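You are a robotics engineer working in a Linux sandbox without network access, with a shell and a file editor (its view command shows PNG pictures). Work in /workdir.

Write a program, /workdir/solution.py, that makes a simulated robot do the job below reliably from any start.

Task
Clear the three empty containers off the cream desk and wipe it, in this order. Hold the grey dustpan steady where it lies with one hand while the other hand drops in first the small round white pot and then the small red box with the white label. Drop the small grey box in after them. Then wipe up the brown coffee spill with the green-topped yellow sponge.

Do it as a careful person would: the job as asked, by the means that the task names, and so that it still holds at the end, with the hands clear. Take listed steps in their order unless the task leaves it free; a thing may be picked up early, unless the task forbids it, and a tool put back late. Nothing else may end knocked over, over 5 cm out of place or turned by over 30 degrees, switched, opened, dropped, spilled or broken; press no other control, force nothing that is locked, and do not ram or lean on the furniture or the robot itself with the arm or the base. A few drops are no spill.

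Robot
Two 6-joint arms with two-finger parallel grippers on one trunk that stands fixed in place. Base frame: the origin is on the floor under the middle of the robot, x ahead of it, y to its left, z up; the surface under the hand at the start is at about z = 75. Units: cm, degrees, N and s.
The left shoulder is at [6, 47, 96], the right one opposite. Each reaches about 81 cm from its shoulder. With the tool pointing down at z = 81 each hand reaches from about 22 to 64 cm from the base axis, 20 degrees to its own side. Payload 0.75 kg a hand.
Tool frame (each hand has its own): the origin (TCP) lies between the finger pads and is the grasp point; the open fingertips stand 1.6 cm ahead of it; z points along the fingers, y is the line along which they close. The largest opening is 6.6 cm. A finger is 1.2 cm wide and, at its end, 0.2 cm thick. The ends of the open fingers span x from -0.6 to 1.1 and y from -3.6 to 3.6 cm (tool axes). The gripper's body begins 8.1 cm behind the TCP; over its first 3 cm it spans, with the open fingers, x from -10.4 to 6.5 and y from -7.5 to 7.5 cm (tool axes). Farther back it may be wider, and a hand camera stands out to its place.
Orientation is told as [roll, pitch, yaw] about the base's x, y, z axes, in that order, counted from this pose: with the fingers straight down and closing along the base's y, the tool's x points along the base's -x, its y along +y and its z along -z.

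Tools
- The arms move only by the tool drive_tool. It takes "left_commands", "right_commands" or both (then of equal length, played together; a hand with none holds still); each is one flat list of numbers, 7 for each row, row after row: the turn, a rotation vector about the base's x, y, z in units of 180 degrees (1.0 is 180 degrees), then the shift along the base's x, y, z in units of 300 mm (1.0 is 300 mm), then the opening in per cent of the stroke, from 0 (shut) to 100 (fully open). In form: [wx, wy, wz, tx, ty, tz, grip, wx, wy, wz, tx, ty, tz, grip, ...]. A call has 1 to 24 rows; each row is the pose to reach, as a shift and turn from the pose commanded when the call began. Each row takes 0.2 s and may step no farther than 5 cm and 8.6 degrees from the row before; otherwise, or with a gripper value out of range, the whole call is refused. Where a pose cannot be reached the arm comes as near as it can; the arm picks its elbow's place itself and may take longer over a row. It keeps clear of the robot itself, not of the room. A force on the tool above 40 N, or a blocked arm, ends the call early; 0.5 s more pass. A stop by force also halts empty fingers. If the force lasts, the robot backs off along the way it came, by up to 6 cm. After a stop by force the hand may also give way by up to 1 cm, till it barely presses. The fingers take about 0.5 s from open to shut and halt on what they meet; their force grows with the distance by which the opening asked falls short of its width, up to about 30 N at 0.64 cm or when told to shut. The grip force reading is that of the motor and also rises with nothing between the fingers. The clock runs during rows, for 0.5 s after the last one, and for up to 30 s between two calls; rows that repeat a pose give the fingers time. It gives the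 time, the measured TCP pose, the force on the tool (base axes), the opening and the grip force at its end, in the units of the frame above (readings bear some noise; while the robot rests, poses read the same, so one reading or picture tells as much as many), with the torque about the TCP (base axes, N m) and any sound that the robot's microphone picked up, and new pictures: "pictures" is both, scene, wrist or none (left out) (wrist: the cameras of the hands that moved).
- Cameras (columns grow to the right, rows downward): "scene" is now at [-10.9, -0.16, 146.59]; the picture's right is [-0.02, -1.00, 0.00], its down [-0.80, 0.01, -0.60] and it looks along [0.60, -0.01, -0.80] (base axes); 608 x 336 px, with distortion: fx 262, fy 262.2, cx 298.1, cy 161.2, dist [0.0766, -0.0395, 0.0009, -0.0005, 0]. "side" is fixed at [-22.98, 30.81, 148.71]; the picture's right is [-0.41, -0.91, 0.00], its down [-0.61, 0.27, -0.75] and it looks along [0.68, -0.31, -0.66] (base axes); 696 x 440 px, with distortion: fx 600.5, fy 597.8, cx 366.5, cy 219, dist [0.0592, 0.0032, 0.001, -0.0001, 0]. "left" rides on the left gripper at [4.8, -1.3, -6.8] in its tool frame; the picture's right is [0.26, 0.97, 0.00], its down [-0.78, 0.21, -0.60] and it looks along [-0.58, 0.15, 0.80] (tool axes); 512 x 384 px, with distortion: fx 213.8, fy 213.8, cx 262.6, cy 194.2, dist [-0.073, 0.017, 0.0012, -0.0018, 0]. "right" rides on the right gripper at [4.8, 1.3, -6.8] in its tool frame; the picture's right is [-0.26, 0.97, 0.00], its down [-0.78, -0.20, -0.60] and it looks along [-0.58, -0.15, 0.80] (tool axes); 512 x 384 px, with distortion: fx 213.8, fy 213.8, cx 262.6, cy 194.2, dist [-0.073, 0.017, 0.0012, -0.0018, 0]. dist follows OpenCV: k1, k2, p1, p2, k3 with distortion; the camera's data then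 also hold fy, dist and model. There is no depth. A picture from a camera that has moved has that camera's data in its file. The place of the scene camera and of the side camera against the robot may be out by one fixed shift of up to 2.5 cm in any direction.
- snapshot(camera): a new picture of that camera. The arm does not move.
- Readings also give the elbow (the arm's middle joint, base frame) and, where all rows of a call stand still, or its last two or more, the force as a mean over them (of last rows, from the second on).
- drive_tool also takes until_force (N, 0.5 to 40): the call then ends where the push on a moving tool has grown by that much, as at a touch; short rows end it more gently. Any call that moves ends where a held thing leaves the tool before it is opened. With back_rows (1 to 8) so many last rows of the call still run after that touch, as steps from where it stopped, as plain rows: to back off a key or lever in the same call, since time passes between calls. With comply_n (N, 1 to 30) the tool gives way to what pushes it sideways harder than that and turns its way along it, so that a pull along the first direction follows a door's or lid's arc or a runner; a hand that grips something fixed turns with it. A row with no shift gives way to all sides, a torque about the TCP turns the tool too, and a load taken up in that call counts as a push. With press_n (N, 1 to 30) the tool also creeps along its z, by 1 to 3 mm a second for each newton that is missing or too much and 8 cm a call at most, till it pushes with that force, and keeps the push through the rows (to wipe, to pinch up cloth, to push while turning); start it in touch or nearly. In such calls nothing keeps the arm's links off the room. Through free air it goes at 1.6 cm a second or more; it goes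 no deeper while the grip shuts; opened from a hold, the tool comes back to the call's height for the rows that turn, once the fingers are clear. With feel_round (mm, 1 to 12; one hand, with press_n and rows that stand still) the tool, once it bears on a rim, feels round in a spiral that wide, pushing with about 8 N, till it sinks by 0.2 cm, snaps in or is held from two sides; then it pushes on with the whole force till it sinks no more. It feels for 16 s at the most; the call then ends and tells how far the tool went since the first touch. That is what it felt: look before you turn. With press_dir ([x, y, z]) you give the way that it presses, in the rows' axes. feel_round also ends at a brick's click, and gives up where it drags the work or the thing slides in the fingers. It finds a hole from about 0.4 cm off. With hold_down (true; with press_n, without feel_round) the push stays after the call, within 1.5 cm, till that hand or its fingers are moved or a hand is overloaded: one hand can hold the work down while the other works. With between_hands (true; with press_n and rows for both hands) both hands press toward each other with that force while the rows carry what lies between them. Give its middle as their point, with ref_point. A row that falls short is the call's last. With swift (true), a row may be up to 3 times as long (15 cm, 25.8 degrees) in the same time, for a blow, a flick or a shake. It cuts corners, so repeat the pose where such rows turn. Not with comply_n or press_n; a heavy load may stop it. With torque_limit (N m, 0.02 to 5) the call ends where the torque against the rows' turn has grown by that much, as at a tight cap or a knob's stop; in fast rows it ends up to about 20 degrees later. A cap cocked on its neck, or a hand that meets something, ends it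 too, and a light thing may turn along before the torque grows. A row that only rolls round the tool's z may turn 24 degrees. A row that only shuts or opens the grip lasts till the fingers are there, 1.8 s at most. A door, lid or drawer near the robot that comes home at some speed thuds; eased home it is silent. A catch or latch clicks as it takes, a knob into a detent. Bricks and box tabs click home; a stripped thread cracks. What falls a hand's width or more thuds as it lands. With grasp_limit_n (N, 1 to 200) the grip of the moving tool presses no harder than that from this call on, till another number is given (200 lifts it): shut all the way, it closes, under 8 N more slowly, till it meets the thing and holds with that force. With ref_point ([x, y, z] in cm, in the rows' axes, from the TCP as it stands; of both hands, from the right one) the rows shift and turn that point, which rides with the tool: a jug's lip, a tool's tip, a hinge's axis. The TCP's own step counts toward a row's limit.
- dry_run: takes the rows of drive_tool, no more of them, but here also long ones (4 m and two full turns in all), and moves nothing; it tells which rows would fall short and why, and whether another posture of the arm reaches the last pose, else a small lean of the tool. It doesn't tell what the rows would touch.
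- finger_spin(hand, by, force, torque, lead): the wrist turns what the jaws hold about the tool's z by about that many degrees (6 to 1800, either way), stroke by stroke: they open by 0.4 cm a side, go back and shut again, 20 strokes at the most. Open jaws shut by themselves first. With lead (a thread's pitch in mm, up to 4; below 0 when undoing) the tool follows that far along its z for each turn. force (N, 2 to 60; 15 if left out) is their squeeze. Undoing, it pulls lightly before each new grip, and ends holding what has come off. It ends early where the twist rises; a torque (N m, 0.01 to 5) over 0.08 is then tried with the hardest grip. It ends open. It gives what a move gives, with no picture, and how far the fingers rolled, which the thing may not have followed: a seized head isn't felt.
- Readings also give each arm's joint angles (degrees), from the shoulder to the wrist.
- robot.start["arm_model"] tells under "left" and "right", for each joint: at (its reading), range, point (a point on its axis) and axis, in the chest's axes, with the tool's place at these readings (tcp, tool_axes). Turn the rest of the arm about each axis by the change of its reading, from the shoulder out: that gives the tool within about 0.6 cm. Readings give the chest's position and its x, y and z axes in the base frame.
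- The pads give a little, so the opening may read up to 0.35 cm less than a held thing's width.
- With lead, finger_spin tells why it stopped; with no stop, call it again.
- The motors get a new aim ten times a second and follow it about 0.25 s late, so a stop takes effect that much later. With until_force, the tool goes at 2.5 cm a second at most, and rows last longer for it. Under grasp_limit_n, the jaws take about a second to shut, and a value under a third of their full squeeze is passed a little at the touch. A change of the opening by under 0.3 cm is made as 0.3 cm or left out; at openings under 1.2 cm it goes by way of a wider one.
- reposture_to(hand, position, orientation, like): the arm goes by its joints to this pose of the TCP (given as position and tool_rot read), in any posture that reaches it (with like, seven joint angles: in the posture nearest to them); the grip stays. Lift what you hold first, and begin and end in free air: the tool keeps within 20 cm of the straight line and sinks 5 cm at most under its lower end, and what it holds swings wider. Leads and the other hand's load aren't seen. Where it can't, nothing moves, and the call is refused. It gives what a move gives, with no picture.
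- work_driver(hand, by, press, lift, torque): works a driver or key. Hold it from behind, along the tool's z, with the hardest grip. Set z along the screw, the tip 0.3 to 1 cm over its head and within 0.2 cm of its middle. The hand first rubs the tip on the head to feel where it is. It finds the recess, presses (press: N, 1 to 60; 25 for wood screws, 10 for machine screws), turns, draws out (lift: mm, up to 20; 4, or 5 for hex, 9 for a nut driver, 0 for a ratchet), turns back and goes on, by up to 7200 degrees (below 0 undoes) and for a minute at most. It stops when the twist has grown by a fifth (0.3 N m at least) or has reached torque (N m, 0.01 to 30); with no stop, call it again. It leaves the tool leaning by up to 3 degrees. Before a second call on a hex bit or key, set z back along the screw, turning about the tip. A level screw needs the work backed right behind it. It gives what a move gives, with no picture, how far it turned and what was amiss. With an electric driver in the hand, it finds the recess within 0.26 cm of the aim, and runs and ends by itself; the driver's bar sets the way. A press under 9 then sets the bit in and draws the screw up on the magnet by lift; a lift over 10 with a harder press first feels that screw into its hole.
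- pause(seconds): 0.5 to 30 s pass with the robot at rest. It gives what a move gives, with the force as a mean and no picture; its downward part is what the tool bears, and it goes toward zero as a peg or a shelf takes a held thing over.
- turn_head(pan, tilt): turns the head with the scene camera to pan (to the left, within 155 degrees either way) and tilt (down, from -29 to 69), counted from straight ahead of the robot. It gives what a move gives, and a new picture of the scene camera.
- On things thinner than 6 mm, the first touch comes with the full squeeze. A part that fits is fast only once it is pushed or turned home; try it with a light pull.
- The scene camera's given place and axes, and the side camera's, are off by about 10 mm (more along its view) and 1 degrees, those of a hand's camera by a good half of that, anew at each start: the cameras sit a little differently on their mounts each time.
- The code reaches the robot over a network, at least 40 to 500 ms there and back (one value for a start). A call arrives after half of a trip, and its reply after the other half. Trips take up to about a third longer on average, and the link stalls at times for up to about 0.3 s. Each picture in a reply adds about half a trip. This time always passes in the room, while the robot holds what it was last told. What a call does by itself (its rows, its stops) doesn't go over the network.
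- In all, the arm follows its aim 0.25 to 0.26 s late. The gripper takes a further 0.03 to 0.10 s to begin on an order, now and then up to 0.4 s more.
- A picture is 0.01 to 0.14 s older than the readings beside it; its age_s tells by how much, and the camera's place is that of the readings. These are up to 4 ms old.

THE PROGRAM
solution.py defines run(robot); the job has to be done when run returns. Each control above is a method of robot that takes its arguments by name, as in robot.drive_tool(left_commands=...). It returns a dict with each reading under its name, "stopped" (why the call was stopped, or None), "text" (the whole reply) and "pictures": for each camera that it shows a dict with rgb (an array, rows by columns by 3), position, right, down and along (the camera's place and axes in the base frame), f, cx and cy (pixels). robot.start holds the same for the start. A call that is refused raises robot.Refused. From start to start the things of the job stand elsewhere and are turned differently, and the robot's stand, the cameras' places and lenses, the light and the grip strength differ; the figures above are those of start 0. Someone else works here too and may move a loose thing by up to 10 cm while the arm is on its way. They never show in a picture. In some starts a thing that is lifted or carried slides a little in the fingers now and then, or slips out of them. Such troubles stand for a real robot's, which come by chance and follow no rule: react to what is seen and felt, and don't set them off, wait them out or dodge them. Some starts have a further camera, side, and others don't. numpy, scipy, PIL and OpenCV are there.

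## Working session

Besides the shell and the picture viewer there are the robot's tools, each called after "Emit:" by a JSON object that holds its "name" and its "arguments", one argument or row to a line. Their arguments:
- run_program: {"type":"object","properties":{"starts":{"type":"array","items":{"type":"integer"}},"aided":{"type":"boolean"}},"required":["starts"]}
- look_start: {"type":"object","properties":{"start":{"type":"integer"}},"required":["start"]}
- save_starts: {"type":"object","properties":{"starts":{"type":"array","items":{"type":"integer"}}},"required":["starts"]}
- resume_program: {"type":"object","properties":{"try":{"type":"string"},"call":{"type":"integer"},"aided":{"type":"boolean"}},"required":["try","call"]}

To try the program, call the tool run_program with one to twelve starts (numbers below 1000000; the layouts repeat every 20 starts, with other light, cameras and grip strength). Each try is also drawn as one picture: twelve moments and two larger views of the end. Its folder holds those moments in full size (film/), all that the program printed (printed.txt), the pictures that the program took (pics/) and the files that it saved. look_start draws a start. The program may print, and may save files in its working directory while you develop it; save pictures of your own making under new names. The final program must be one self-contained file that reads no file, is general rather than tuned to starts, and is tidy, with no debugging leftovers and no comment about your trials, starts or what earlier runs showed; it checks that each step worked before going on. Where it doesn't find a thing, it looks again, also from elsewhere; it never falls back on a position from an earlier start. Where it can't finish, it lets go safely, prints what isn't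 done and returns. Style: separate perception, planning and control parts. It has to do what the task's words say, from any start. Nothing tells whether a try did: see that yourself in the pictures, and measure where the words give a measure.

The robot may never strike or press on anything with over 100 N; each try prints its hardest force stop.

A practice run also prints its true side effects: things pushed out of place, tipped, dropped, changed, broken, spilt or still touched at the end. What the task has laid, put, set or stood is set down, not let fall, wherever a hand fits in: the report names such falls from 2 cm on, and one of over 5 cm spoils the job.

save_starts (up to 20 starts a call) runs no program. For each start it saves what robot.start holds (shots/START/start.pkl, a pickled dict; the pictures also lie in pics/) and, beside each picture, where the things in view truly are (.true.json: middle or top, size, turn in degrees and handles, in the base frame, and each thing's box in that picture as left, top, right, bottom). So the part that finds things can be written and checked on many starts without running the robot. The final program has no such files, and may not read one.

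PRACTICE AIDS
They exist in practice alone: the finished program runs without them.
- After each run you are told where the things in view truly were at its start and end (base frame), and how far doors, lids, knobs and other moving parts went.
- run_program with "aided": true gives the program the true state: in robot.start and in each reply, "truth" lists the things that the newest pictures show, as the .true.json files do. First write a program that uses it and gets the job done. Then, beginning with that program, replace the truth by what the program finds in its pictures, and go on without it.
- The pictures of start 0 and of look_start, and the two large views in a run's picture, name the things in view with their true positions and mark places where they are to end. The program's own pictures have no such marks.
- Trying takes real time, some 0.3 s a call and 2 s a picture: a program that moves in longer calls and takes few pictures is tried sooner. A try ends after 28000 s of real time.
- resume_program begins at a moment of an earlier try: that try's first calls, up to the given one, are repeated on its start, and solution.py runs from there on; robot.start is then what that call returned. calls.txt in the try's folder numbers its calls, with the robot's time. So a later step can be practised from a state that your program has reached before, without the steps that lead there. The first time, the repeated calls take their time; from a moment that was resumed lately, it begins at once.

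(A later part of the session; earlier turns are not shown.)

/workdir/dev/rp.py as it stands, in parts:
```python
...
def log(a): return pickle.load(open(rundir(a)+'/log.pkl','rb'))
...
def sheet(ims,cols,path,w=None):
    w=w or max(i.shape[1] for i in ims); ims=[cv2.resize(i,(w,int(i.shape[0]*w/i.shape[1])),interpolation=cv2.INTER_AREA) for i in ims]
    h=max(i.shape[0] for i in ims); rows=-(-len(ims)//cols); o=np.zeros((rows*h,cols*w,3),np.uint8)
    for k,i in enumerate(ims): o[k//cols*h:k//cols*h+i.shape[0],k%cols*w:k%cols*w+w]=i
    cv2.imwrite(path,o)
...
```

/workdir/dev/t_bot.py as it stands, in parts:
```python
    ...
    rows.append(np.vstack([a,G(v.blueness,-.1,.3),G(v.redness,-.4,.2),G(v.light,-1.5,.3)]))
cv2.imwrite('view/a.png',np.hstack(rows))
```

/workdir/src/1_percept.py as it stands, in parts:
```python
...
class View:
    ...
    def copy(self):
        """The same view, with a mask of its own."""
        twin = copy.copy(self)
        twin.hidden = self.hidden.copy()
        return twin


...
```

View /workdir/runs/012_start1/film.png

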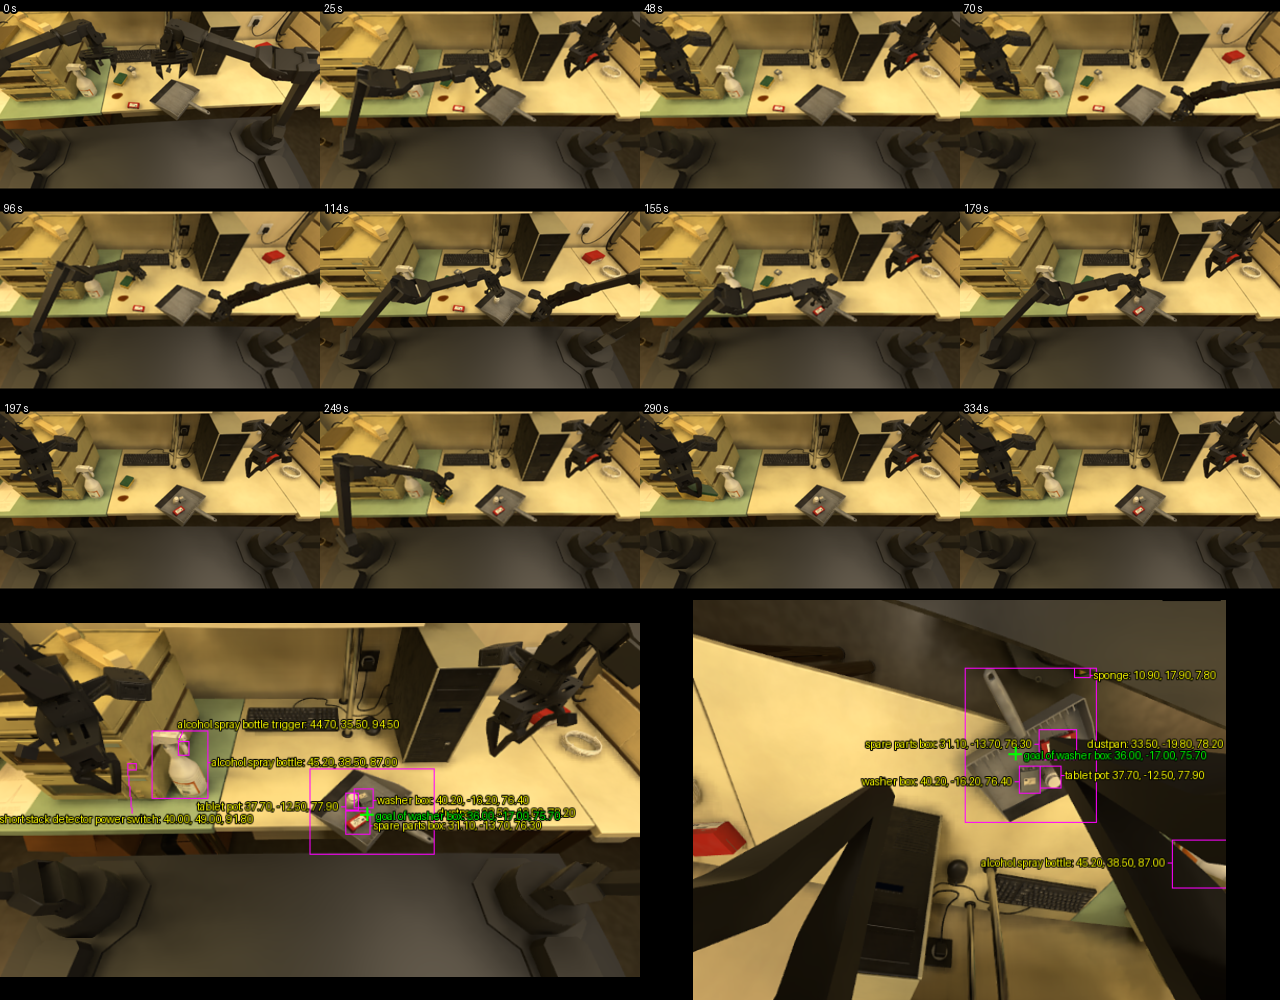

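```bash
cd /workdir && cat dev/calls.py dev/rp.py; python dev/calls.py 012_start1 125 204
```

```text
import sys; sys.path.insert(0,'/workdir/dev')
from rp import *
a=sys.argv[1]; lo,hi=(int(sys.argv[2]),int(sys.argv[3])) if len(sys.argv)>3 else (0,9999)
S=module(rundir(a)); fake=Fake(log(a)); oc=S.Link._call
def call(s,side,rows,opt):
    try: oc(s,side,rows,opt)
    finally:
        if lo<=fake.i<=hi and fake.i<len(fake.L):
            r=s.readings; rd=s.read(side); t=s.told[side]; f=r[side+'_force']
            print(f"{fake.i:3d} {side[0]} n{len(rows):2d} t{r['t']:5.0f} at {rd.p[0]:5.1f} {rd.p[1]:5.1f} {rd.p[2]:6.2f} lag {rd.p[0]-t.p[0]:5.2f} {rd.p[1]-t.p[1]:5.2f} {rd.p[2]-t.p[2]:5.2f} F {f[0]:4.0f} {f[1]:4.0f} {f[2]:4.0f} op {r[side+'_opening']:.2f} g{r[side+'_grip_force']:.0f} {'OUT' if 'out of reach' in r['text'] else ''} {(r['stopped'] or '')[20:75]}")
S.Link._call=call
try: S.run(fake)
except End as e: print('END',e)
"""replay a run's log offline with the current (or the run's own) source"""
import sys,pickle,glob,time,os; sys.path.insert(0,'/workdir/dev')
import numpy as np, cv2
def source(run=None):
    if run: 
        s=open(run+'/solution.py').read(); return s.split('# ---- dev only ----')[0]
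    return ''.join(open(f).read() for f in sorted(glob.glob('/workdir/src/*.py')))
def module(run=None):
    import types; m=types.ModuleType('sol'); sys.modules['sol']=m; src=source(run)
    open('/tmp/sol_%d.py'%os.getpid(),'w').write(src); exec(compile(src,'/tmp/sol_%d.py'%os.getpid(),'exec'),m.__dict__); return m
class End(BaseException): pass
class Fake:
    class Refused(Exception): pass
    def __init__(s,L,strict=False): s.L=L; s.start=L[0][2]; s.i=0; s.strict=strict; s.truth={}; s.note(s.start); s.warned=False
    def note(s,r):
        for t in r.get('truth',[]):
            if t['centre'][2]<108 or t['name']!='spare parts box': s.truth[t['name']]=t
    def __getattr__(s,n):
        def f(**kw):
            s.i+=1
            if s.i>=len(s.L): raise End('log ends')
            m,k,r=s.L[s.i]
            if m!=n or set(k)!=set(kw) or k.get('camera')!=kw.get('camera'): raise End(f'diverged at {s.i}: {m} {list(k)} vs {n} {list(kw)}')
            if 'refused' in r: raise s.Refused(r['refused'])
            s.note(r); return r
        return f
def rundir(a): return glob.glob(f'/workdir/runs/{int(a):03d}_*')[0]
def log(a): return pickle.load(open(rundir(a)+'/log.pkl','rb'))
NM={'white pot':'tablet pot','red box':'spare parts box','grey box':'washer box','sponge':'sponge','dustpan':'dustpan','spray bottle':'alcohol spray bottle'}
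def tpose(S,t):
    if 'size' in t:
        p=S.Pose.flat(*t['centre'][:2],t['yaw']+(90 if t['name']=='washer box' else 0))
        if t['name']=='dustpan': pass
        return p
    c=np.array(t['corners'])[:,:2]; e=max([c[1]-c[0],c[2]-c[1]],key=np.linalg.norm)
    return S.Pose.flat(*t['centre'][:2],S.heading(e))
def draw(S,im,view,shape,pose,f=1,col=(255,0,255)):
    try:
        for u in S.outline(view,shape,pose)[1]:
            if abs(u).max()<3000: cv2.circle(im,(int((u[0]+.5)*f),int((u[1]+.5)*f)),1,col,-1)
    except Exception as e: pass
def sheet(ims,cols,path,w=None):
    w=w or max(i.shape[1] for i in ims); ims=[cv2.resize(i,(w,int(i.shape[0]*w/i.shape[1])),interpolation=cv2.INTER_AREA) for i in ims]
    h=max(i.shape[0] for i in ims); rows=-(-len(ims)//cols); o=np.zeros((rows*h,cols*w,3),np.uint8)
    for k,i in enumerate(ims): o[k//cols*h:k//cols*h+i.shape[0],k%cols*w:k%cols*w+w]=i
    cv2.imwrite(path,o)
def instrument(S,fake,verbose=True):
    """keeps views with pictures; prints estimates against truth"""
    VIEWS=[]; oi=S.View.__init__
    def init(s,pic,*a,**k):
        oi(s,pic,*a,**k); s.bgr=pic['rgb'][:,:,::-1].copy(); s.call=fake.i; VIEWS.append(s); s.marks=[]
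    S.View.__init__=init
    def err(n,pose):
        t=fake.truth.get(NM[n])
        if t is None: return f'{n[:5]} {pose.p[0]:.1f},{pose.p[1]:.1f},{pose.p[2]-75:.1f},{pose.yaw:.0f}'
        q=tpose(S,t); e=pose.p-q.p; per=S.SHAPES[n][0].period
        return f'{n[:5]} e{e[0]:+.1f},{e[1]:+.1f},{e[2]:+.1f},{S.wrap(pose.yaw-q.yaw,per) if per else 0:+.0f}'
    os_=S.Calibration._solve
    def solve(s,sg):
        t=time.time(); p,m=os_(s,sg)
        if verbose:
            print(f'[{fake.i}] BA {time.time()-t:.1f}s',' | '.join(err(n,q) for n,q in p.items()))
            print('   ',' '.join(f'{x.view.call}{x.name[:2]}:{y:.2f}' for x,y in zip(sg,m)))
            for k,e in s.errors.items(): print('   ',k,' '.join(str(np.round(e[i:i+3]*(57.3 if i%6 else 1),1)) for i in range(0,len(e),3)))
        return p,m
    S.Calibration._solve=solve
    op=S.World.place
    def place(s,x):
        op(s,x)
        if verbose and x.view.call==fake.i: print(f'[{fake.i}] place {x.view.source} {err(x.name,x.pose)} s{x.score:.2f} c{x.coverage:.2f} {x.shape.size if x.shape is not S.SHAPES[x.name][0] else ""} {"IN PAN" if x.name in s.cleared else ""}')
        x.view.marks.append((x.shape,x.pose,(0,255,0)))
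    S.World.place=place
    oc=S.World.close_up
    def cu(s,view,n,exp):
        p=oc(s,view,n,exp)
        if verbose: print(f'[{fake.i}] close {view.source}',n,None if p is None else (err(n,p),'vs exp',np.round(p.p-exp.p,2),round(float(S.wrap(p.yaw-exp.yaw)),1)))
        view.marks.append((s.things[n].shape,exp,(0,160,255)))
        if p is not None: view.marks.append((s.things[n].shape,p,(255,0,255)))
        return p
    S.World.close_up=cu
    return VIEWS
def pictures(S,VIEWS):
    out=[]
    for v in VIEWS:
        im=v.bgr.copy(); e=cv2.Canny((v.hidden*255).astype(np.uint8),50,100)>0; im[e]=(255,255,0)
        for sh,p,c in v.marks: draw(S,im,v,sh,p,1,c)
        cv2.putText(im,f'{v.call} {v.source}',(4,16),0,.55,(0,255,255),2); out.append(im)
    return out
if __name__=='__main__':
    a=sys.argv[1]; S=module(rundir(a) if 'own' in sys.argv else None); fake=Fake(log(a)); V=instrument(S,fake); t=time.time()
    try: S.run(fake)
    except End as e: print('END',e)
    print('cpu',round(time.time()-t))
    ims=pictures(S,V)
    for k in range(0,len(ims),12): sheet(ims[k:k+12],4,f'/workdir/view/rp{k//12}.png',480)Traceback (most recent call last):
  File "/workdir/dev/calls.py", line 4, in <module>
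    S=module(rundir(a)); fake=Fake(log(a)); oc=S.Link._call
             ~~~~~~^^^
  File "/workdir/dev/rp.py", line 27, in rundir
    def rundir(a): return glob.glob(f'/workdir/runs/{int(a):03d}_*')[0]
                                                     ~~~^^^
ValueError: invalid literal for int() with base 10: '012_start1'
```

```bash
cd /workdir && sed -i "s|^def rundir(a).*|def rundir(a):\n    n,_,s=str(a).partition('.'); return glob.glob(f'/workdir/runs/{int(n):03d}_start{s or \"*\"}')[0]|" dev/rp.py && python dev/calls.py 12.1 120 204
```

```text
120 l n16 t  202 at  55.8  22.5  89.59 lag -0.20 -0.03 -0.15 F  -24    9   -2 op 6.51 g0  
122 l n 1 t  203 at  56.0  22.4  87.31 lag  0.08 -0.03  0.53 F    5   -1    5 op 6.51 g0  
123 l n 1 t  204 at  55.6  22.4  85.45 lag -0.02  0.10  0.54 F    4   -1    5 op 6.51 g0  
124 l n 1 t  205 at  55.7  22.1  84.21 lag -0.05  0.12  0.50 F    5   -2    6 op 6.51 g0  
125 l n 1 t  206 at  55.6  22.2  83.82 lag -0.13  0.22  0.36 F    1    0    4 op 6.51 g0  
127 l n 1 t  207 at  55.6  21.7  82.43 lag -0.17  0.15  0.52 F    4   -1    6 op 6.51 g0  
128 l n 1 t  208 at  55.5  21.7  80.70 lag -0.35  0.18  0.15 F  -11    5    3 op 6.51 g0  
129 l n 1 t  210 at  55.6  21.5  79.89 lag -0.38  0.20  0.15 F   -3    1    5 op 6.51 g0  
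130 l n 1 t  211 at  55.6  21.4  79.68 lag -0.40  0.18  0.23 F   -7    3    4 op 6.51 g0  
131 l n 1 t  212 at  55.4  21.1  79.48 lag -0.40  0.34  0.12 F  -12    6    3 op 6.51 g0  
132 l n 1 t  213 at  55.2  20.4  79.47 lag -0.37  0.31 -0.01 F   -8    5    3 op 6.51 g0  
133 l n 1 t  214 at  55.0  20.2  79.25 lag -0.38  0.33 -0.20 F  -12    6    2 op 6.51 g0  
134 l n 1 t  215 at  54.9  19.8  79.13 lag -0.46  0.29 -0.35 F  -13    6    2 op 6.51 g0  
135 l n 1 t  216 at  54.8  19.6  79.12 lag -0.42  0.32 -0.36 F  -15    9   -0 op 6.51 g0  
136 l n 1 t  217 at  54.8  19.4  79.22 lag -0.31  0.33  0.01 F  -20   12    1 op 6.51 g0  
137 l n 1 t  218 at  54.8  19.2  78.82 lag -0.17  0.36  0.35 F  -18   13    4 op 6.51 g0  
138 l n 1 t  219 at  54.5  19.3  77.70 lag -0.27  0.43  0.37 F  -12    9    4 op 6.51 g0  
139 l n 3 t  223 at  54.6  19.0  77.49 lag -0.22  0.19  0.16 F   -2    2    4 op 3.84 g8  
140 l n 4 t  225 at  54.1  19.4  81.30 lag -0.70  0.50 -2.49 F   -2    1   -8 op 3.75 g7  
141 l n 7 t  227 at  37.0  17.4  81.60 lag -0.25  0.28 -0.89 F   13  -12   -5 op 3.75 g7  
142 l n 1 t  228 at  37.5  16.8  81.24 lag -0.00 -0.06  0.67 F    3   -2    5 op 3.75 g7  
143 l n 1 t  229 at  37.2  17.1  78.56 lag -0.06 -0.02  0.75 F    3   -2    5 op 3.75 g8  
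144 l n 1 t  230 at  37.2  17.1  77.43 lag -0.09 -0.05  0.90 F    1   -1   10 op 3.78 g8  
145 l n24 t  235 at  40.8  21.3  77.24 lag  0.30  0.48  0.71 F    1    5    6 op 3.78 g7  
146 l n 4 t  237 at  37.6  17.5  77.24 lag  0.33  0.37  0.71 F    2    3    7 op 3.78 g8  
147 l n 4 t  239 at  36.7  17.9  82.23 lag -0.56  0.82 -1.31 F   -2    3   -9 op 3.75 g7  
148 l n 2 t  240 at  37.4  16.8  82.69 lag -0.54  0.35  0.20 F  -11   10    3 op 3.75 g7  
149 l n 1 t  241 at  37.9  16.4  79.73 lag -0.58  0.35  0.25 F   -8    9    3 op 3.75 g7  
150 l n 1 t  242 at  38.1  16.4  78.44 lag -0.45  0.34  0.21 F   -6    7    4 op 3.75 g7  
151 l n 1 t  243 at  38.2  16.3  77.57 lag -0.19  0.23  0.50 F   -5    6    7 op 3.78 g7  
152 l n 1 t  244 at  38.2  16.2  77.41 lag  0.08  0.02  0.63 F   -2    3    7 op 3.78 g8  
153 l n24 t  249 at  41.7  20.5  77.26 lag  0.29  0.53  0.48 F   -3    5    6 op 3.78 g8  
154 l n 4 t  251 at  38.5  16.7  77.25 lag  0.31  0.54  0.47 F    0    6    5 op 3.78 g8  
155 l n 4 t  253 at  37.6  16.9  82.02 lag -0.54  0.65 -1.53 F   -0    1   -9 op 3.75 g7  
156 l n 2 t  254 at  38.2  16.1  82.66 lag -0.46  0.32  0.17 F  -10    9    2 op 3.75 g7  
157 l n 1 t  255 at  38.7  15.8  79.85 lag -0.46  0.43  0.34 F   -8    9    4 op 3.75 g7  
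158 l n 1 t  256 at  39.0  15.6  78.59 lag -0.14  0.29  0.45 F   -2    2    4 op 3.75 g7  
159 l n 1 t  257 at  38.9  15.6  77.57 lag  0.06  0.15  0.74 F    0    1    7 op 3.78 g8  
160 l n 1 t  258 at  38.9  15.6  77.43 lag  0.25  0.01  0.89 F    5   -4    8 op 3.78 g8  
161 l n24 t  263 at  45.4  24.8  77.17 lag -0.39 -0.72  0.63 F   -1   -5    6 op 3.78 g8  
162 l n 8 t  266 at  39.0  16.1  77.12 lag  0.43  0.50  0.58 F    2    4    8 op 3.78 g8  
163 l n 4 t  267 at  38.1  16.3  81.92 lag -0.52  0.68 -1.50 F   -2    2   -9 op 3.75 g7  
164 l n 8 t  270 at  54.8  20.6  84.00 lag -0.42  0.22  0.11 F  -21   11   -2 op 3.75 g7  
165 l n 1 t  271 at  55.3  20.6  80.85 lag -0.32  0.40  0.28 F  -10    6    2 op 3.75 g7  
166 l n 1 t  272 at  55.4  20.3  79.68 lag -0.06  0.27  0.48 F    6   -2    5 op 3.75 g7  
167 l n 1 t  273 at  55.2  20.4  78.22 lag -0.07  0.25  0.42 F    5   -3    6 op 3.75 g7  
168 l n 1 t  274 at  55.0  20.5  77.63 lag -0.24  0.29  0.37 F  -18   12    5 op 3.78 g8  
169 l n 3 t  275 at  55.0  20.4  77.48 lag -0.30  0.26  0.22 F   -8    4    4 op 6.57 g0  
170 l n 1 t  276 at  54.9  20.4  77.99 lag -0.36  0.23  0.05 F  -21   13    2 op 6.57 g0  
171 l n 1 t  278 at  55.0  20.4  78.66 lag -0.31  0.29  0.03 F  -15   11    2 op 6.57 g0  
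172 l n 1 t  279 at  54.9  20.3  79.03 lag -0.38  0.18 -0.05 F  -19   15    2 op 6.57 g0  
173 l n 1 t  280 at  54.9  20.2  79.59 lag -0.42  0.14  0.00 F  -20   16    3 op 6.57 g0  
174 l n 1 t  281 at  54.6  19.6  79.66 lag -0.38  0.20 -0.07 F  -16   14    3 op 6.57 g0  
175 l n 1 t  282 at  54.4  18.9  79.96 lag -0.28  0.22 -0.05 F  -19   18    2 op 6.57 g0  
176 l n 6 t  284 at  54.4  18.9  88.87 lag -0.33  0.16 -2.39 F   -2    1   -9 op 6.57 g0  
177 l n 3 t  285 at  54.4  18.8  89.01 lag -0.32  0.13 -2.25 F   -0    2   -8 op 6.57 g0  
178 l n16 t  289 at  18.0  32.0 114.14 lag  0.12 -0.30  0.05 F    2   -0   -9 op 6.57 g1  
182 l n14 t  294 at  51.4  23.8  92.53 lag -0.44  0.11 -0.17 F  -16    7   -1 op 6.57 g0  
184 l n11 t  298 at  54.8  25.3  92.64 lag -0.38  0.11 -0.06 F  -22    7   -4 op 6.57 g0  
186 l n20 t  303 at  54.6  21.8  93.30 lag -0.15  0.23 -0.04 F  -23   13   -4 op 6.57 g0  
188 l n11 t  307 at  38.0  22.7  92.11 lag  0.00  0.08 -0.59 F   13   -9   -1 op 6.57 g0  
190 l n 8 t  310 at  56.9  21.8  92.48 lag -0.40 -0.05 -0.22 F  -23   10   -3 op 6.57 g0  
192 l n17 t  314 at  18.0  32.0 114.18 lag  0.16 -0.24  0.09 F    2    0   -8 op 6.57 g0  
193 r n14 t  318 at  38.5  -5.6  93.21 lag -0.33 -0.48  0.17 F  -11  -14   -2 op 6.60 g0  
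195 r n 7 t  321 at  54.3  -7.5  91.14 lag -0.52 -0.33 -0.14 F  -18  -13    1 op 6.60 g0  
197 r n11 t  324 at  37.8 -24.3  92.72 lag -0.10 -0.05 -0.32 F   13    9   -1 op 6.60 g0  
199 r n 6 t  327 at  49.9 -23.7  93.67 lag -0.59 -0.08  0.16 F  -13   -8   -1 op 6.60 g0  
Not done: wiping up the spill (the sponge can't be found).
201 l n 3 t  329 at  18.0  32.0 114.46 lag  0.12 -0.23  0.37 F    2   -2   -1 op 6.57 g0  
202 r n 3 t  330 at  50.0 -23.7  93.76 lag -0.46 -0.05  0.25 F   -9   -6    1 op 6.60 g0  
203 r n14 t  334 at  24.8 -34.6 113.47 lag  0.31  0.02  0.06 F    1   -1   -9 op 6.60 g0  
```

```bash
cd /workdir && python dev/calls.py 12.6 150 204
```

```text
Setback: the white pot is not where it was.
Setback: stopped in row 6 (left hand): the held thing left the tool; the commanded pose is now the measured one.
151 l n 1 t  210 at  50.1  18.3  87.49 lag  0.06 -0.25  1.35 F    4   -4    6 op 6.46 g0  
152 l n 1 t  211 at  50.0  18.4  85.75 lag  0.03 -0.31  1.30 F    4   -2    5 op 6.46 g0  
153 l n 1 t  212 at  50.2  18.7  84.63 lag  0.15 -0.24  1.32 F    3   -4    5 op 6.46 g0  
154 l n 1 t  213 at  50.2  18.7  84.32 lag  0.19 -0.17  1.33 F    4   -4    6 op 6.46 g0  
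156 l n 1 t  214 at  50.1  18.8  82.53 lag  0.10 -0.23  1.32 F    4   -3    5 op 6.46 g0  
157 l n 1 t  214 at  50.2  18.9  81.32 lag  0.01 -0.30  1.30 F    0   -1    5 op 6.46 g0  
158 l n 1 t  215 at  50.4  19.0  80.24 lag  0.03 -0.43  1.38 F    4   -4    5 op 6.46 g0  
159 l n 1 t  216 at  50.4  19.2  79.75 lag  0.00 -0.44  1.27 F    4   -4    5 op 6.46 g0  
160 l n 1 t  217 at  50.8  19.8  79.70 lag -0.01 -0.34  1.11 F   -1    1    4 op 6.46 g0  
161 l n 1 t  218 at  50.9  20.1  79.70 lag -0.11 -0.39  0.96 F   -5    3    1 op 6.46 g0  
162 l n 1 t  218 at  51.1  20.6  79.45 lag -0.22 -0.15  0.70 F   -1    0    2 op 6.46 g0  
163 l n 1 t  219 at  51.3  20.6  79.14 lag -0.25 -0.09  0.28 F    9   -7    0 op 6.46 g0  
164 l n 1 t  220 at  51.4  20.9  78.96 lag -0.42 -0.04 -0.15 F    6   -5   -3 op 6.46 g0  
165 l n 1 t  221 at  51.5  21.1  78.98 lag -0.56  0.02 -0.31 F   -7    4   -4 op 6.46 g1  
166 l n 1 t  221 at  51.8  21.2  79.00 lag -0.55  0.05 -0.07 F  -10    4   -1 op 6.46 g1  
167 l n 1 t  222 at  52.0  21.1  79.03 lag -0.25 -0.02  0.99 F  -16   10    5 op 6.46 g0  
168 l n 1 t  223 at  52.0  21.1  78.37 lag -0.00 -0.08  1.40 F   -9    5    7 op 6.46 g0  
169 l n 1 t  224 at  51.9  21.1  78.00 lag  0.16 -0.11  1.44 F  -12    7    6 op 6.50 g0  
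170 l n 3 t  227 at  51.9  21.0  77.98 lag  0.11 -0.21  1.42 F  -17   10    5 op 3.69 g7  
171 l n 4 t  230 at  51.2  21.4  83.25 lag  0.00  0.00 -0.40 F   -7    4   -0 op 3.57 g6  ft hand): the held thing left the tool; the commanded p
Setback: stopped in row 4 (left hand): the held thing left the tool; the commanded pose is now the measured one.
172 l n 3 t  231 at  50.9  21.6  86.72 lag -0.30  0.15 -2.20 F   -2    1   -8 op 3.57 g5  
173 l n 2 t  232 at  50.9  20.1  86.37 lag -0.08  0.14 -1.80 F   24  -13   -3 op 3.57 g6  
174 l n 1 t  233 at  51.0  20.1  84.13 lag -0.11  0.16 -1.03 F   16  -10   -1 op 3.57 g5  
175 l n 1 t  234 at  51.3  19.9  82.72 lag  0.19 -0.02  0.49 F    4   -3    5 op 3.57 g6  
176 l n 1 t  234 at  50.7  20.3  79.65 lag -0.08  0.21  0.23 F  -13    8    4 op 3.57 g5  
177 l n 1 t  235 at  51.0  20.1  78.69 lag -0.09  0.31  0.21 F  -15    9    4 op 3.61 g6  
178 l n 1 t  236 at  51.1  20.0  78.33 lag  0.05  0.25  0.58 F   -9    7    8 op 3.61 g6  
179 l n 1 t  237 at  51.2  19.8  78.19 lag  0.00  0.00 -0.40 F   11   -8    1 op 3.76 g5  ft hand): the held thing left the tool; the commanded p
Setback: stopped in row 1 (left hand): the held thing left the tool; the commanded pose is now the measured one.
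180 l n 6 t  239 at  50.9  20.0  80.63 lag  0.00  0.00 -0.40 F   -5    2   -0 op 3.84 g5  ft hand): the held thing left the tool; the commanded p
Setback: stopped in row 3 (left hand): the held thing left the tool; the commanded pose is now the measured one.
181 l n 4 t  240 at  50.7  20.2  86.68 lag -0.26  0.17 -2.24 F   -2    2   -9 op 3.65 g6  
182 l n 2 t  241 at  50.9  20.1  86.41 lag -0.10  0.06 -1.76 F   24  -14   -2 op 3.65 g6  
183 l n 1 t  242 at  51.1  19.9  84.29 lag  0.01 -0.06 -0.83 F   15   -9   -1 op 3.65 g6  
184 l n 1 t  243 at  51.2  19.9  82.60 lag  0.24 -0.20  0.57 F    4   -3    6 op 3.65 g5  
185 l n 1 t  243 at  51.1  20.1  79.95 lag  0.33 -0.13  0.61 F    5   -2    4 op 3.65 g5  
186 l n 1 t  244 at  50.9  20.2  78.61 lag  0.23  0.03  0.51 F   -3    3    6 op 3.65 g5  
187 l n 1 t  245 at  51.0  20.0  78.14 lag  0.27  0.02  0.69 F   -3    2    8 op 3.69 g7  
188 l n 3 t  246 at  51.0  20.0  77.79 lag  0.21  0.02  0.34 F   -5    3    4 op 6.57 g0  
189 l n 1 t  247 at  50.9  19.9  77.97 lag  0.11 -0.07 -0.36 F   -1    1   -1 op 6.57 g0  
190 l n 1 t  248 at  50.8  20.1  78.36 lag -0.06 -0.01 -1.19 F   11   -8   -4 op 6.57 g0  
191 l n 1 t  249 at  50.9  20.2  78.91 lag -0.23  0.15 -1.91 F   13  -10   -9 op 6.57 g0  
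192 l n 1 t  250 at  50.9  20.1  79.96 lag -0.35  0.32 -2.00 F    6   -3   -8 op 6.57 g0  
193 l n 1 t  250 at  50.6  19.3  80.57 lag -0.29  0.31 -1.70 F   -5    6   -6 op 6.57 g0  
194 l n 1 t  251 at  50.2  18.7  80.59 lag -0.23  0.35 -1.57 F   -2    3   -6 op 6.57 g0  
195 l n 5 t  253 at  50.4  18.4  89.65 lag  0.00  0.01 -2.24 F   -2    2   -8 op 6.57 g0  
196 l n 3 t  254 at  50.5  18.4  89.71 lag  0.02  0.01 -2.18 F   -0    1   -8 op 6.57 g0  
197 r n 3 t  255 at  24.6 -35.3 113.66 lag  0.00  0.00 -0.40 F    0    1   -0 op 6.61 g0  
Not done: wiping up the spill (no hand can wipe with the sponge).
199 l n 3 t  256 at  50.5  18.4  89.86 lag  0.03 -0.03 -2.03 F   -0    0   -8 op 6.57 g0  
200 r n 3 t  258 at  24.6 -35.3 113.66 lag  0.00  0.00 -0.40 F    0   -0    1 op 6.61 g0  
201 l n15 t  261 at  18.5  31.9 113.75 lag  0.59 -0.45 -0.07 F    3   -1   -9 op 6.57 g0  
```

```bash
cd /workdir && python - <<'EOF'
import sys; sys.path.insert(0,'dev')
from rp import *
ims=[]
for a in ('12.1','12.6'):
    L=log(a)
    for i,(n,kw,r) in enumerate(L):
        if i>=(118 if a=='12.1' else 148) and r.get('pictures'):
            for c,p in r['pictures'].items():
                t=[t for t in r.get('truth',[]) if t['name']=='sponge']
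                print(a,i,c,{k:(np.round(v,2).tolist() if not isinstance(v,(str,dict)) else v) for k,v in t[0].items() if k not in('name','boxes','box')} if t else None)
                im=p['rgb'][:,:,::-1].copy(); cv2.putText(im,f'{a} {i} {c}',(4,16),0,.55,(0,255,255),2)
                if c=='left' and len(ims)<12: ims.append(im)
sheet(ims,4,'view/a.png',480)
EOF
ls runs/012_start6/film runs/012_start6/pics | head -60
```

```text
12.1 118 scene {'centre': [55.0, 20.4, 76.6], 'corners': [[60.3, 21.4, 75.3], [52.0, 24.9, 75.3], [49.7, 19.4, 75.3], [57.9, 15.9, 76.7]], 'top_z': 78.2}
12.1 119 scene {'centre': [55.0, 20.4, 76.6], 'corners': [[60.3, 21.4, 75.3], [52.0, 24.9, 75.3], [49.7, 19.4, 75.3], [57.9, 15.9, 76.7]], 'top_z': 78.2}
12.1 121 left {'centre': [55.0, 20.4, 76.6], 'corners': [[60.3, 21.4, 75.3], [52.0, 24.9, 75.3], [49.7, 19.4, 75.3], [57.9, 15.9, 76.7]], 'top_z': 78.2}
12.1 126 left {'centre': [55.0, 20.4, 76.6], 'corners': [[60.3, 21.4, 75.3], [52.0, 24.9, 75.3], [49.7, 19.4, 75.3], [57.9, 15.9, 76.7]], 'top_z': 78.2}
12.1 179 scene {'centre': [17.2, 31.6, 112.1], 'corners': [[21.9, 31.2, 109.2], [16.6, 36.4, 114.8], [12.4, 32.1, 114.9], [17.8, 26.9, 109.3]], 'top_z': 116.7}
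12.1 180 scene {'centre': [17.2, 31.6, 112.1], 'corners': [[21.9, 31.2, 109.2], [16.6, 36.4, 114.9], [12.4, 32.1, 114.9], [17.8, 26.9, 109.3]], 'top_z': 116.7}
12.1 181 scene {'centre': [17.2, 31.6, 112.1], 'corners': [[21.9, 31.2, 109.3], [16.6, 36.4, 114.9], [12.4, 32.1, 114.9], [17.8, 26.9, 109.3]], 'top_z': 116.7}
12.1 183 left {'centre': [10.5, 17.6, 7.9], 'corners': [[14.5, 14.7, 6.2], [9.4, 22.5, 6.1], [6.6, 20.6, 9.6], [11.6, 12.8, 9.7]], 'top_z': 11.3}
12.1 185 left {'centre': [10.9, 17.9, 7.8], 'corners': [[14.8, 14.9, 9.8], [9.7, 22.6, 9.7], [7.1, 20.9, 6.0], [12.2, 13.2, 5.9]], 'top_z': 11.1}
12.1 187 left {'centre': [10.9, 17.9, 7.8], 'corners': [[14.8, 14.9, 9.8], [9.7, 22.6, 9.7], [7.1, 20.9, 6.0], [12.2, 13.2, 5.9]], 'top_z': 11.1}
12.1 189 left {'centre': [10.9, 17.9, 7.8], 'corners': [[14.8, 14.9, 9.8], [9.7, 22.6, 9.7], [7.1, 20.9, 6.0], [12.2, 13.2, 5.9]], 'top_z': 11.1}
12.1 191 left {'centre': [10.9, 17.9, 7.8], 'corners': [[14.8, 14.9, 9.8], [9.7, 22.6, 9.7], [7.1, 20.9, 6.0], [12.2, 13.2, 5.9]], 'top_z': 11.1}
12.1 194 right {'centre': [10.9, 17.9, 7.8], 'corners': [[14.8, 14.9, 9.8], [9.7, 22.6, 9.7], [7.1, 20.9, 6.0], [12.2, 13.2, 5.9]], 'top_z': 11.1}
12.1 196 right {'centre': [10.9, 17.9, 7.8], 'corners': [[14.8, 14.9, 9.8], [9.7, 22.6, 9.7], [7.1, 20.9, 6.0], [12.2, 13.2, 5.9]], 'top_z': 11.1}
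12.1 198 right {'centre': [10.9, 17.9, 7.8], 'corners': [[14.8, 14.9, 9.8], [9.7, 22.6, 9.7], [7.1, 20.9, 6.0], [12.2, 13.2, 5.9]], 'top_z': 11.1}
12.1 200 right {'centre': [10.9, 17.9, 7.8], 'corners': [[14.8, 14.9, 9.8], [9.7, 22.6, 9.7], [7.1, 20.9, 6.0], [12.2, 13.2, 5.9]], 'top_z': 11.1}
12.6 148 scene {'centre': [50.6, 20.5, 76.6], 'corners': [[56.0, 20.6, 75.3], [48.5, 25.5, 75.3], [45.2, 20.4, 75.3], [52.7, 15.5, 77.9]], 'top_z': 78.2}
12.6 150 left {'centre': [50.6, 20.5, 76.6], 'corners': [[56.0, 20.6, 75.3], [48.5, 25.5, 75.3], [45.2, 20.4, 75.3], [52.7, 15.5, 77.9]], 'top_z': 78.2}
12.6 155 left {'centre': [50.6, 20.5, 76.6], 'corners': [[56.0, 20.6, 75.3], [48.5, 25.5, 75.3], [45.2, 20.4, 75.3], [52.7, 15.5, 77.9]], 'top_z': 78.2}
12.6 198 scene {'centre': [50.4, 19.2, 88.1], 'corners': [[55.8, 18.7, 88.7], [49.3, 24.4, 86.6], [44.9, 19.7, 87.4], [51.4, 13.9, 89.6]], 'top_z': 91.2}
runs/012_start6/film:
00_0s.png
01_23s.png
02_50s.png
03_70s.png
04_81s.png
05_104s.png
06_116s.png
07_150s.png
08_168s.png
09_200s.png
10_217s.png
11_261s.png

runs/012_start6/pics:
000_left.json
000_left.png
000_right.json
000_right.png
000_scene.json
000_scene.png
000_side.json
000_side.png
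006_scene.json
006_scene.png
008_left.json
008_left.png
011_left.json
011_left.png
013_left.json
013_left.png
016_left.json
016_left.png
020_right.json
020_right.png
022_right.json
022_right.png
024_right.json
024_right.png
027_right.json
027_right.png
029_scene.json
029_scene.png
030_scene.json
030_scene.png
033_right.json
033_right.png
038_right.json
038_right.png
048_left.json
048_left.png
054_left.json
054_left.png
058_scene.json
058_scene.png
061_left.json
061_left.png
066_left.json
066_left.png
086_left.json
```

View /workdir/view/a.png

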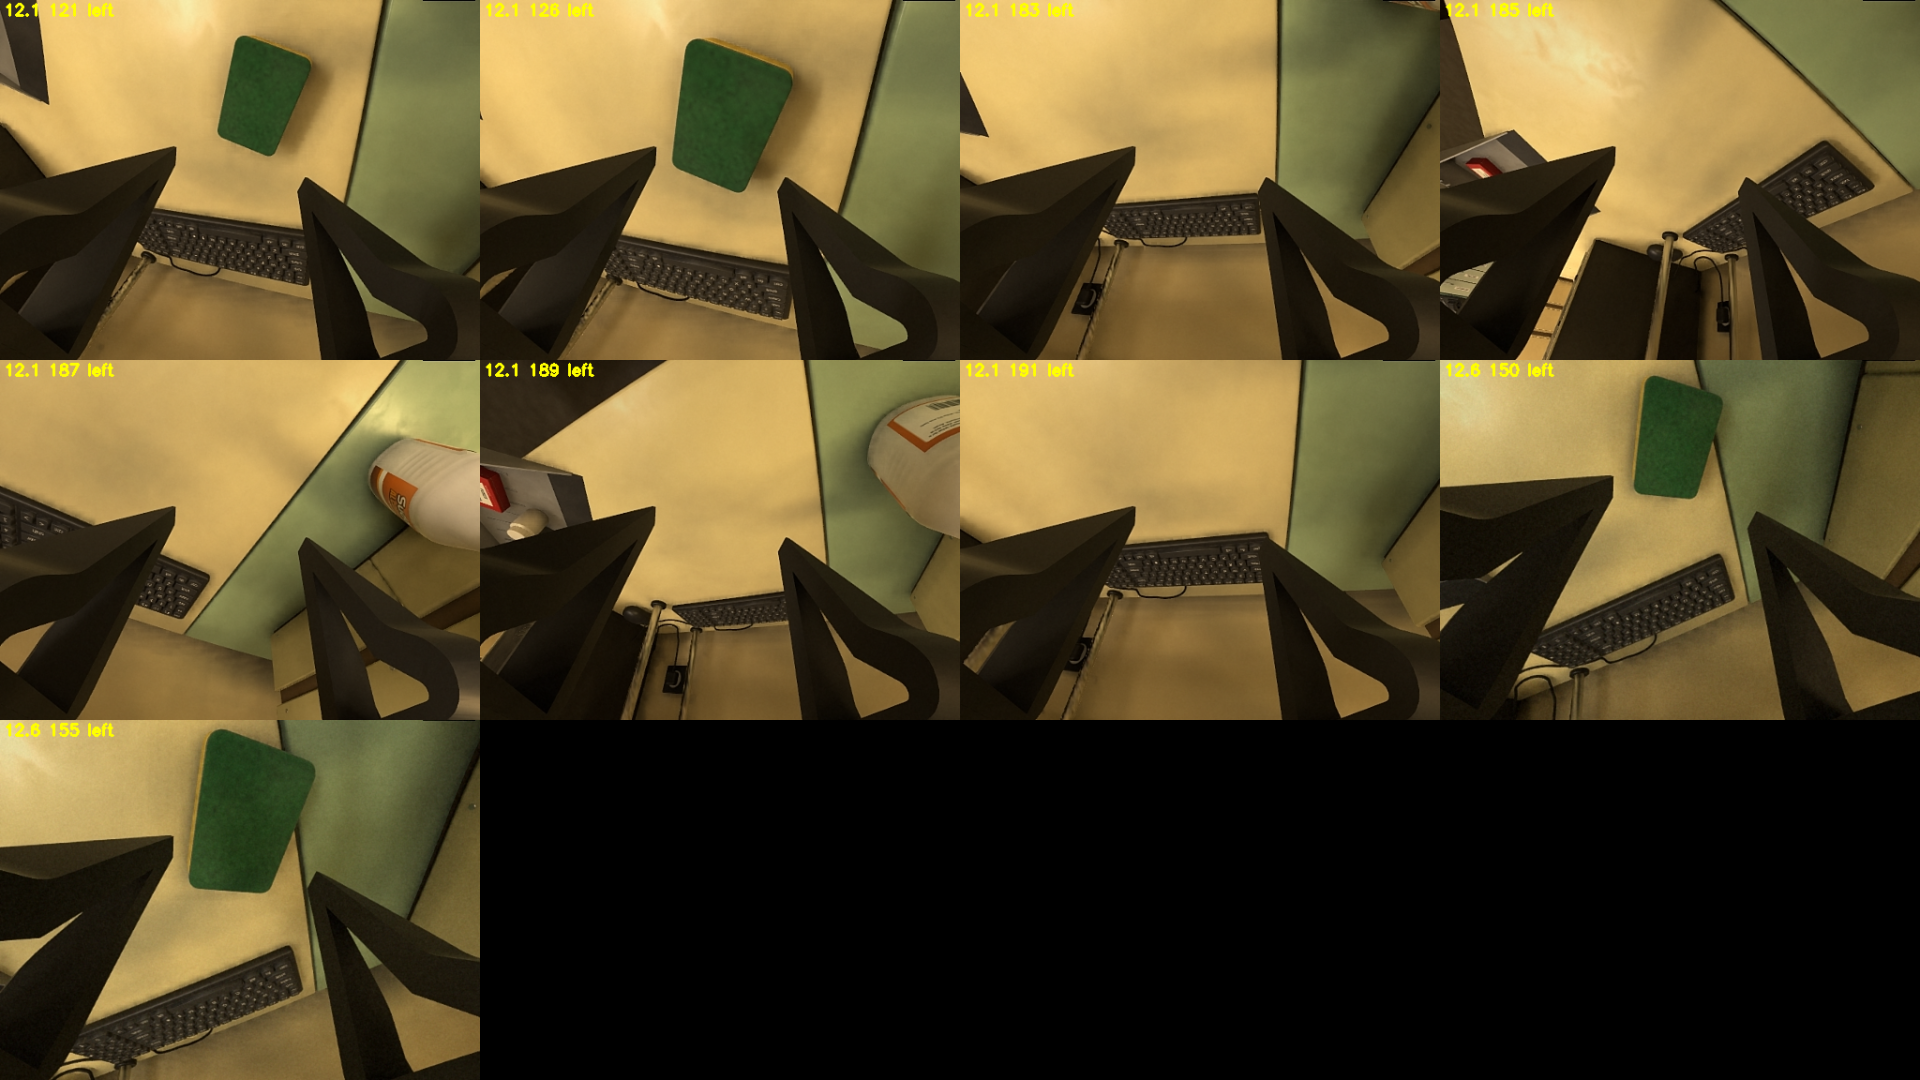

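```bash
cd /workdir && ls dev runs/012_start1 runs/010_start0; sed -n 115,123p runs/012_start1/calls.txt | cut -c1-200; python - <<'EOF'
import sys; sys.path.insert(0,'dev')
from rp import *
L=log('12.1'); print(L[118][0], list(L[118][2].keys())); print(L[117][0], list(L[117][2].keys())); print(L[117][2]['text'])
EOF
```

```text
dev:
armmodel.py
calls.py
e2.py
e3.py
e4.py
e5.py
e6.py
ed.py
exp2_base.py
exp_base.py
feat.py
fing.py
fingfit.py
lay.py
rp.py
t_arm.py
t_bot.py
t_dbg.py
t_err.py
t_inpan.py
t_label.py
t_lag.py
t_plan.py
t_pot.py
t_room.py
t_scene.py
t_spo.py
tap.py
truecam.py
util.py

runs/010_start0:
calls.txt
film
film.png
log.pkl
pics
printed.txt
solution.py

runs/012_start1:
calls.txt
film
film.png
log.pkl
pics
printed.txt
solution.py
115 189.5 s snapshot
116 190.5 s snapshot
117 196.4 s drive_tool
118 196.7 s snapshot
119 197.2 s snapshot
120 201.6 s drive_tool
121 201.8 s snapshot
122 203.0 s drive_tool
123 204.0 s drive_tool
snapshot ['stopped', 'text', 'taken', 'truth', 'pictures']
drive_tool ['stopped', 'text', 't', 'left_position', 'left_tool_rot', 'left_force', 'left_torque', 'left_opening', 'left_grip_force', 'left_joint angles', 'left_elbow', 'right_position', 'right_tool_rot', 'right_force', 'right_torque', 'right_opening', 'right_grip_force', 'right_joint angles', 'right_elbow', "left joints allow a turn about the tool's z of", 'chest position', 'chest axes', 'head pan, tilt', 'truth', 'pictures']
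t: 196.4
left_position: [17.97, 31.99, 114.02]
left_tool_rot: [1.8, 3.3, -51.7]
left_force: [0.1, -0.7, -8.4]
left_torque: [-0.22, -0.33, -0.03]
left_opening: 6.51
left_grip_force: 0.2
left_joint angles: [53.2, -27.2, 0.0, 100.6, -1.8, 109.9, 0.9]
left_elbow: [1.01, 53.71, 125.4]
right_position: [24.38, -34.7, 114.07]
right_tool_rot: [3.7, -2.7, 32.5]
right_force: [-1.2, -0.7, -0.8]
right_torque: [0.03, 0.01, 0.02]
right_opening: 6.6
right_grip_force: 0.0
right_joint angles: [30.4, -25.6, 0.0, 99.5, 3.9, 103.6, -1.2]
right_elbow: [-0.61, -50.9, 125.6]
left joints allow a turn about the tool's z of: [170.0, -170.0]
chest position: [-0.02, 0.02, 96.0]
chest axes: [[1.0, 0.0, 0.0], [0.0, 1.0, 0.0], [0.0, 0.0, 1.0]]
head pan, tilt: [0.0, 52.0]
```

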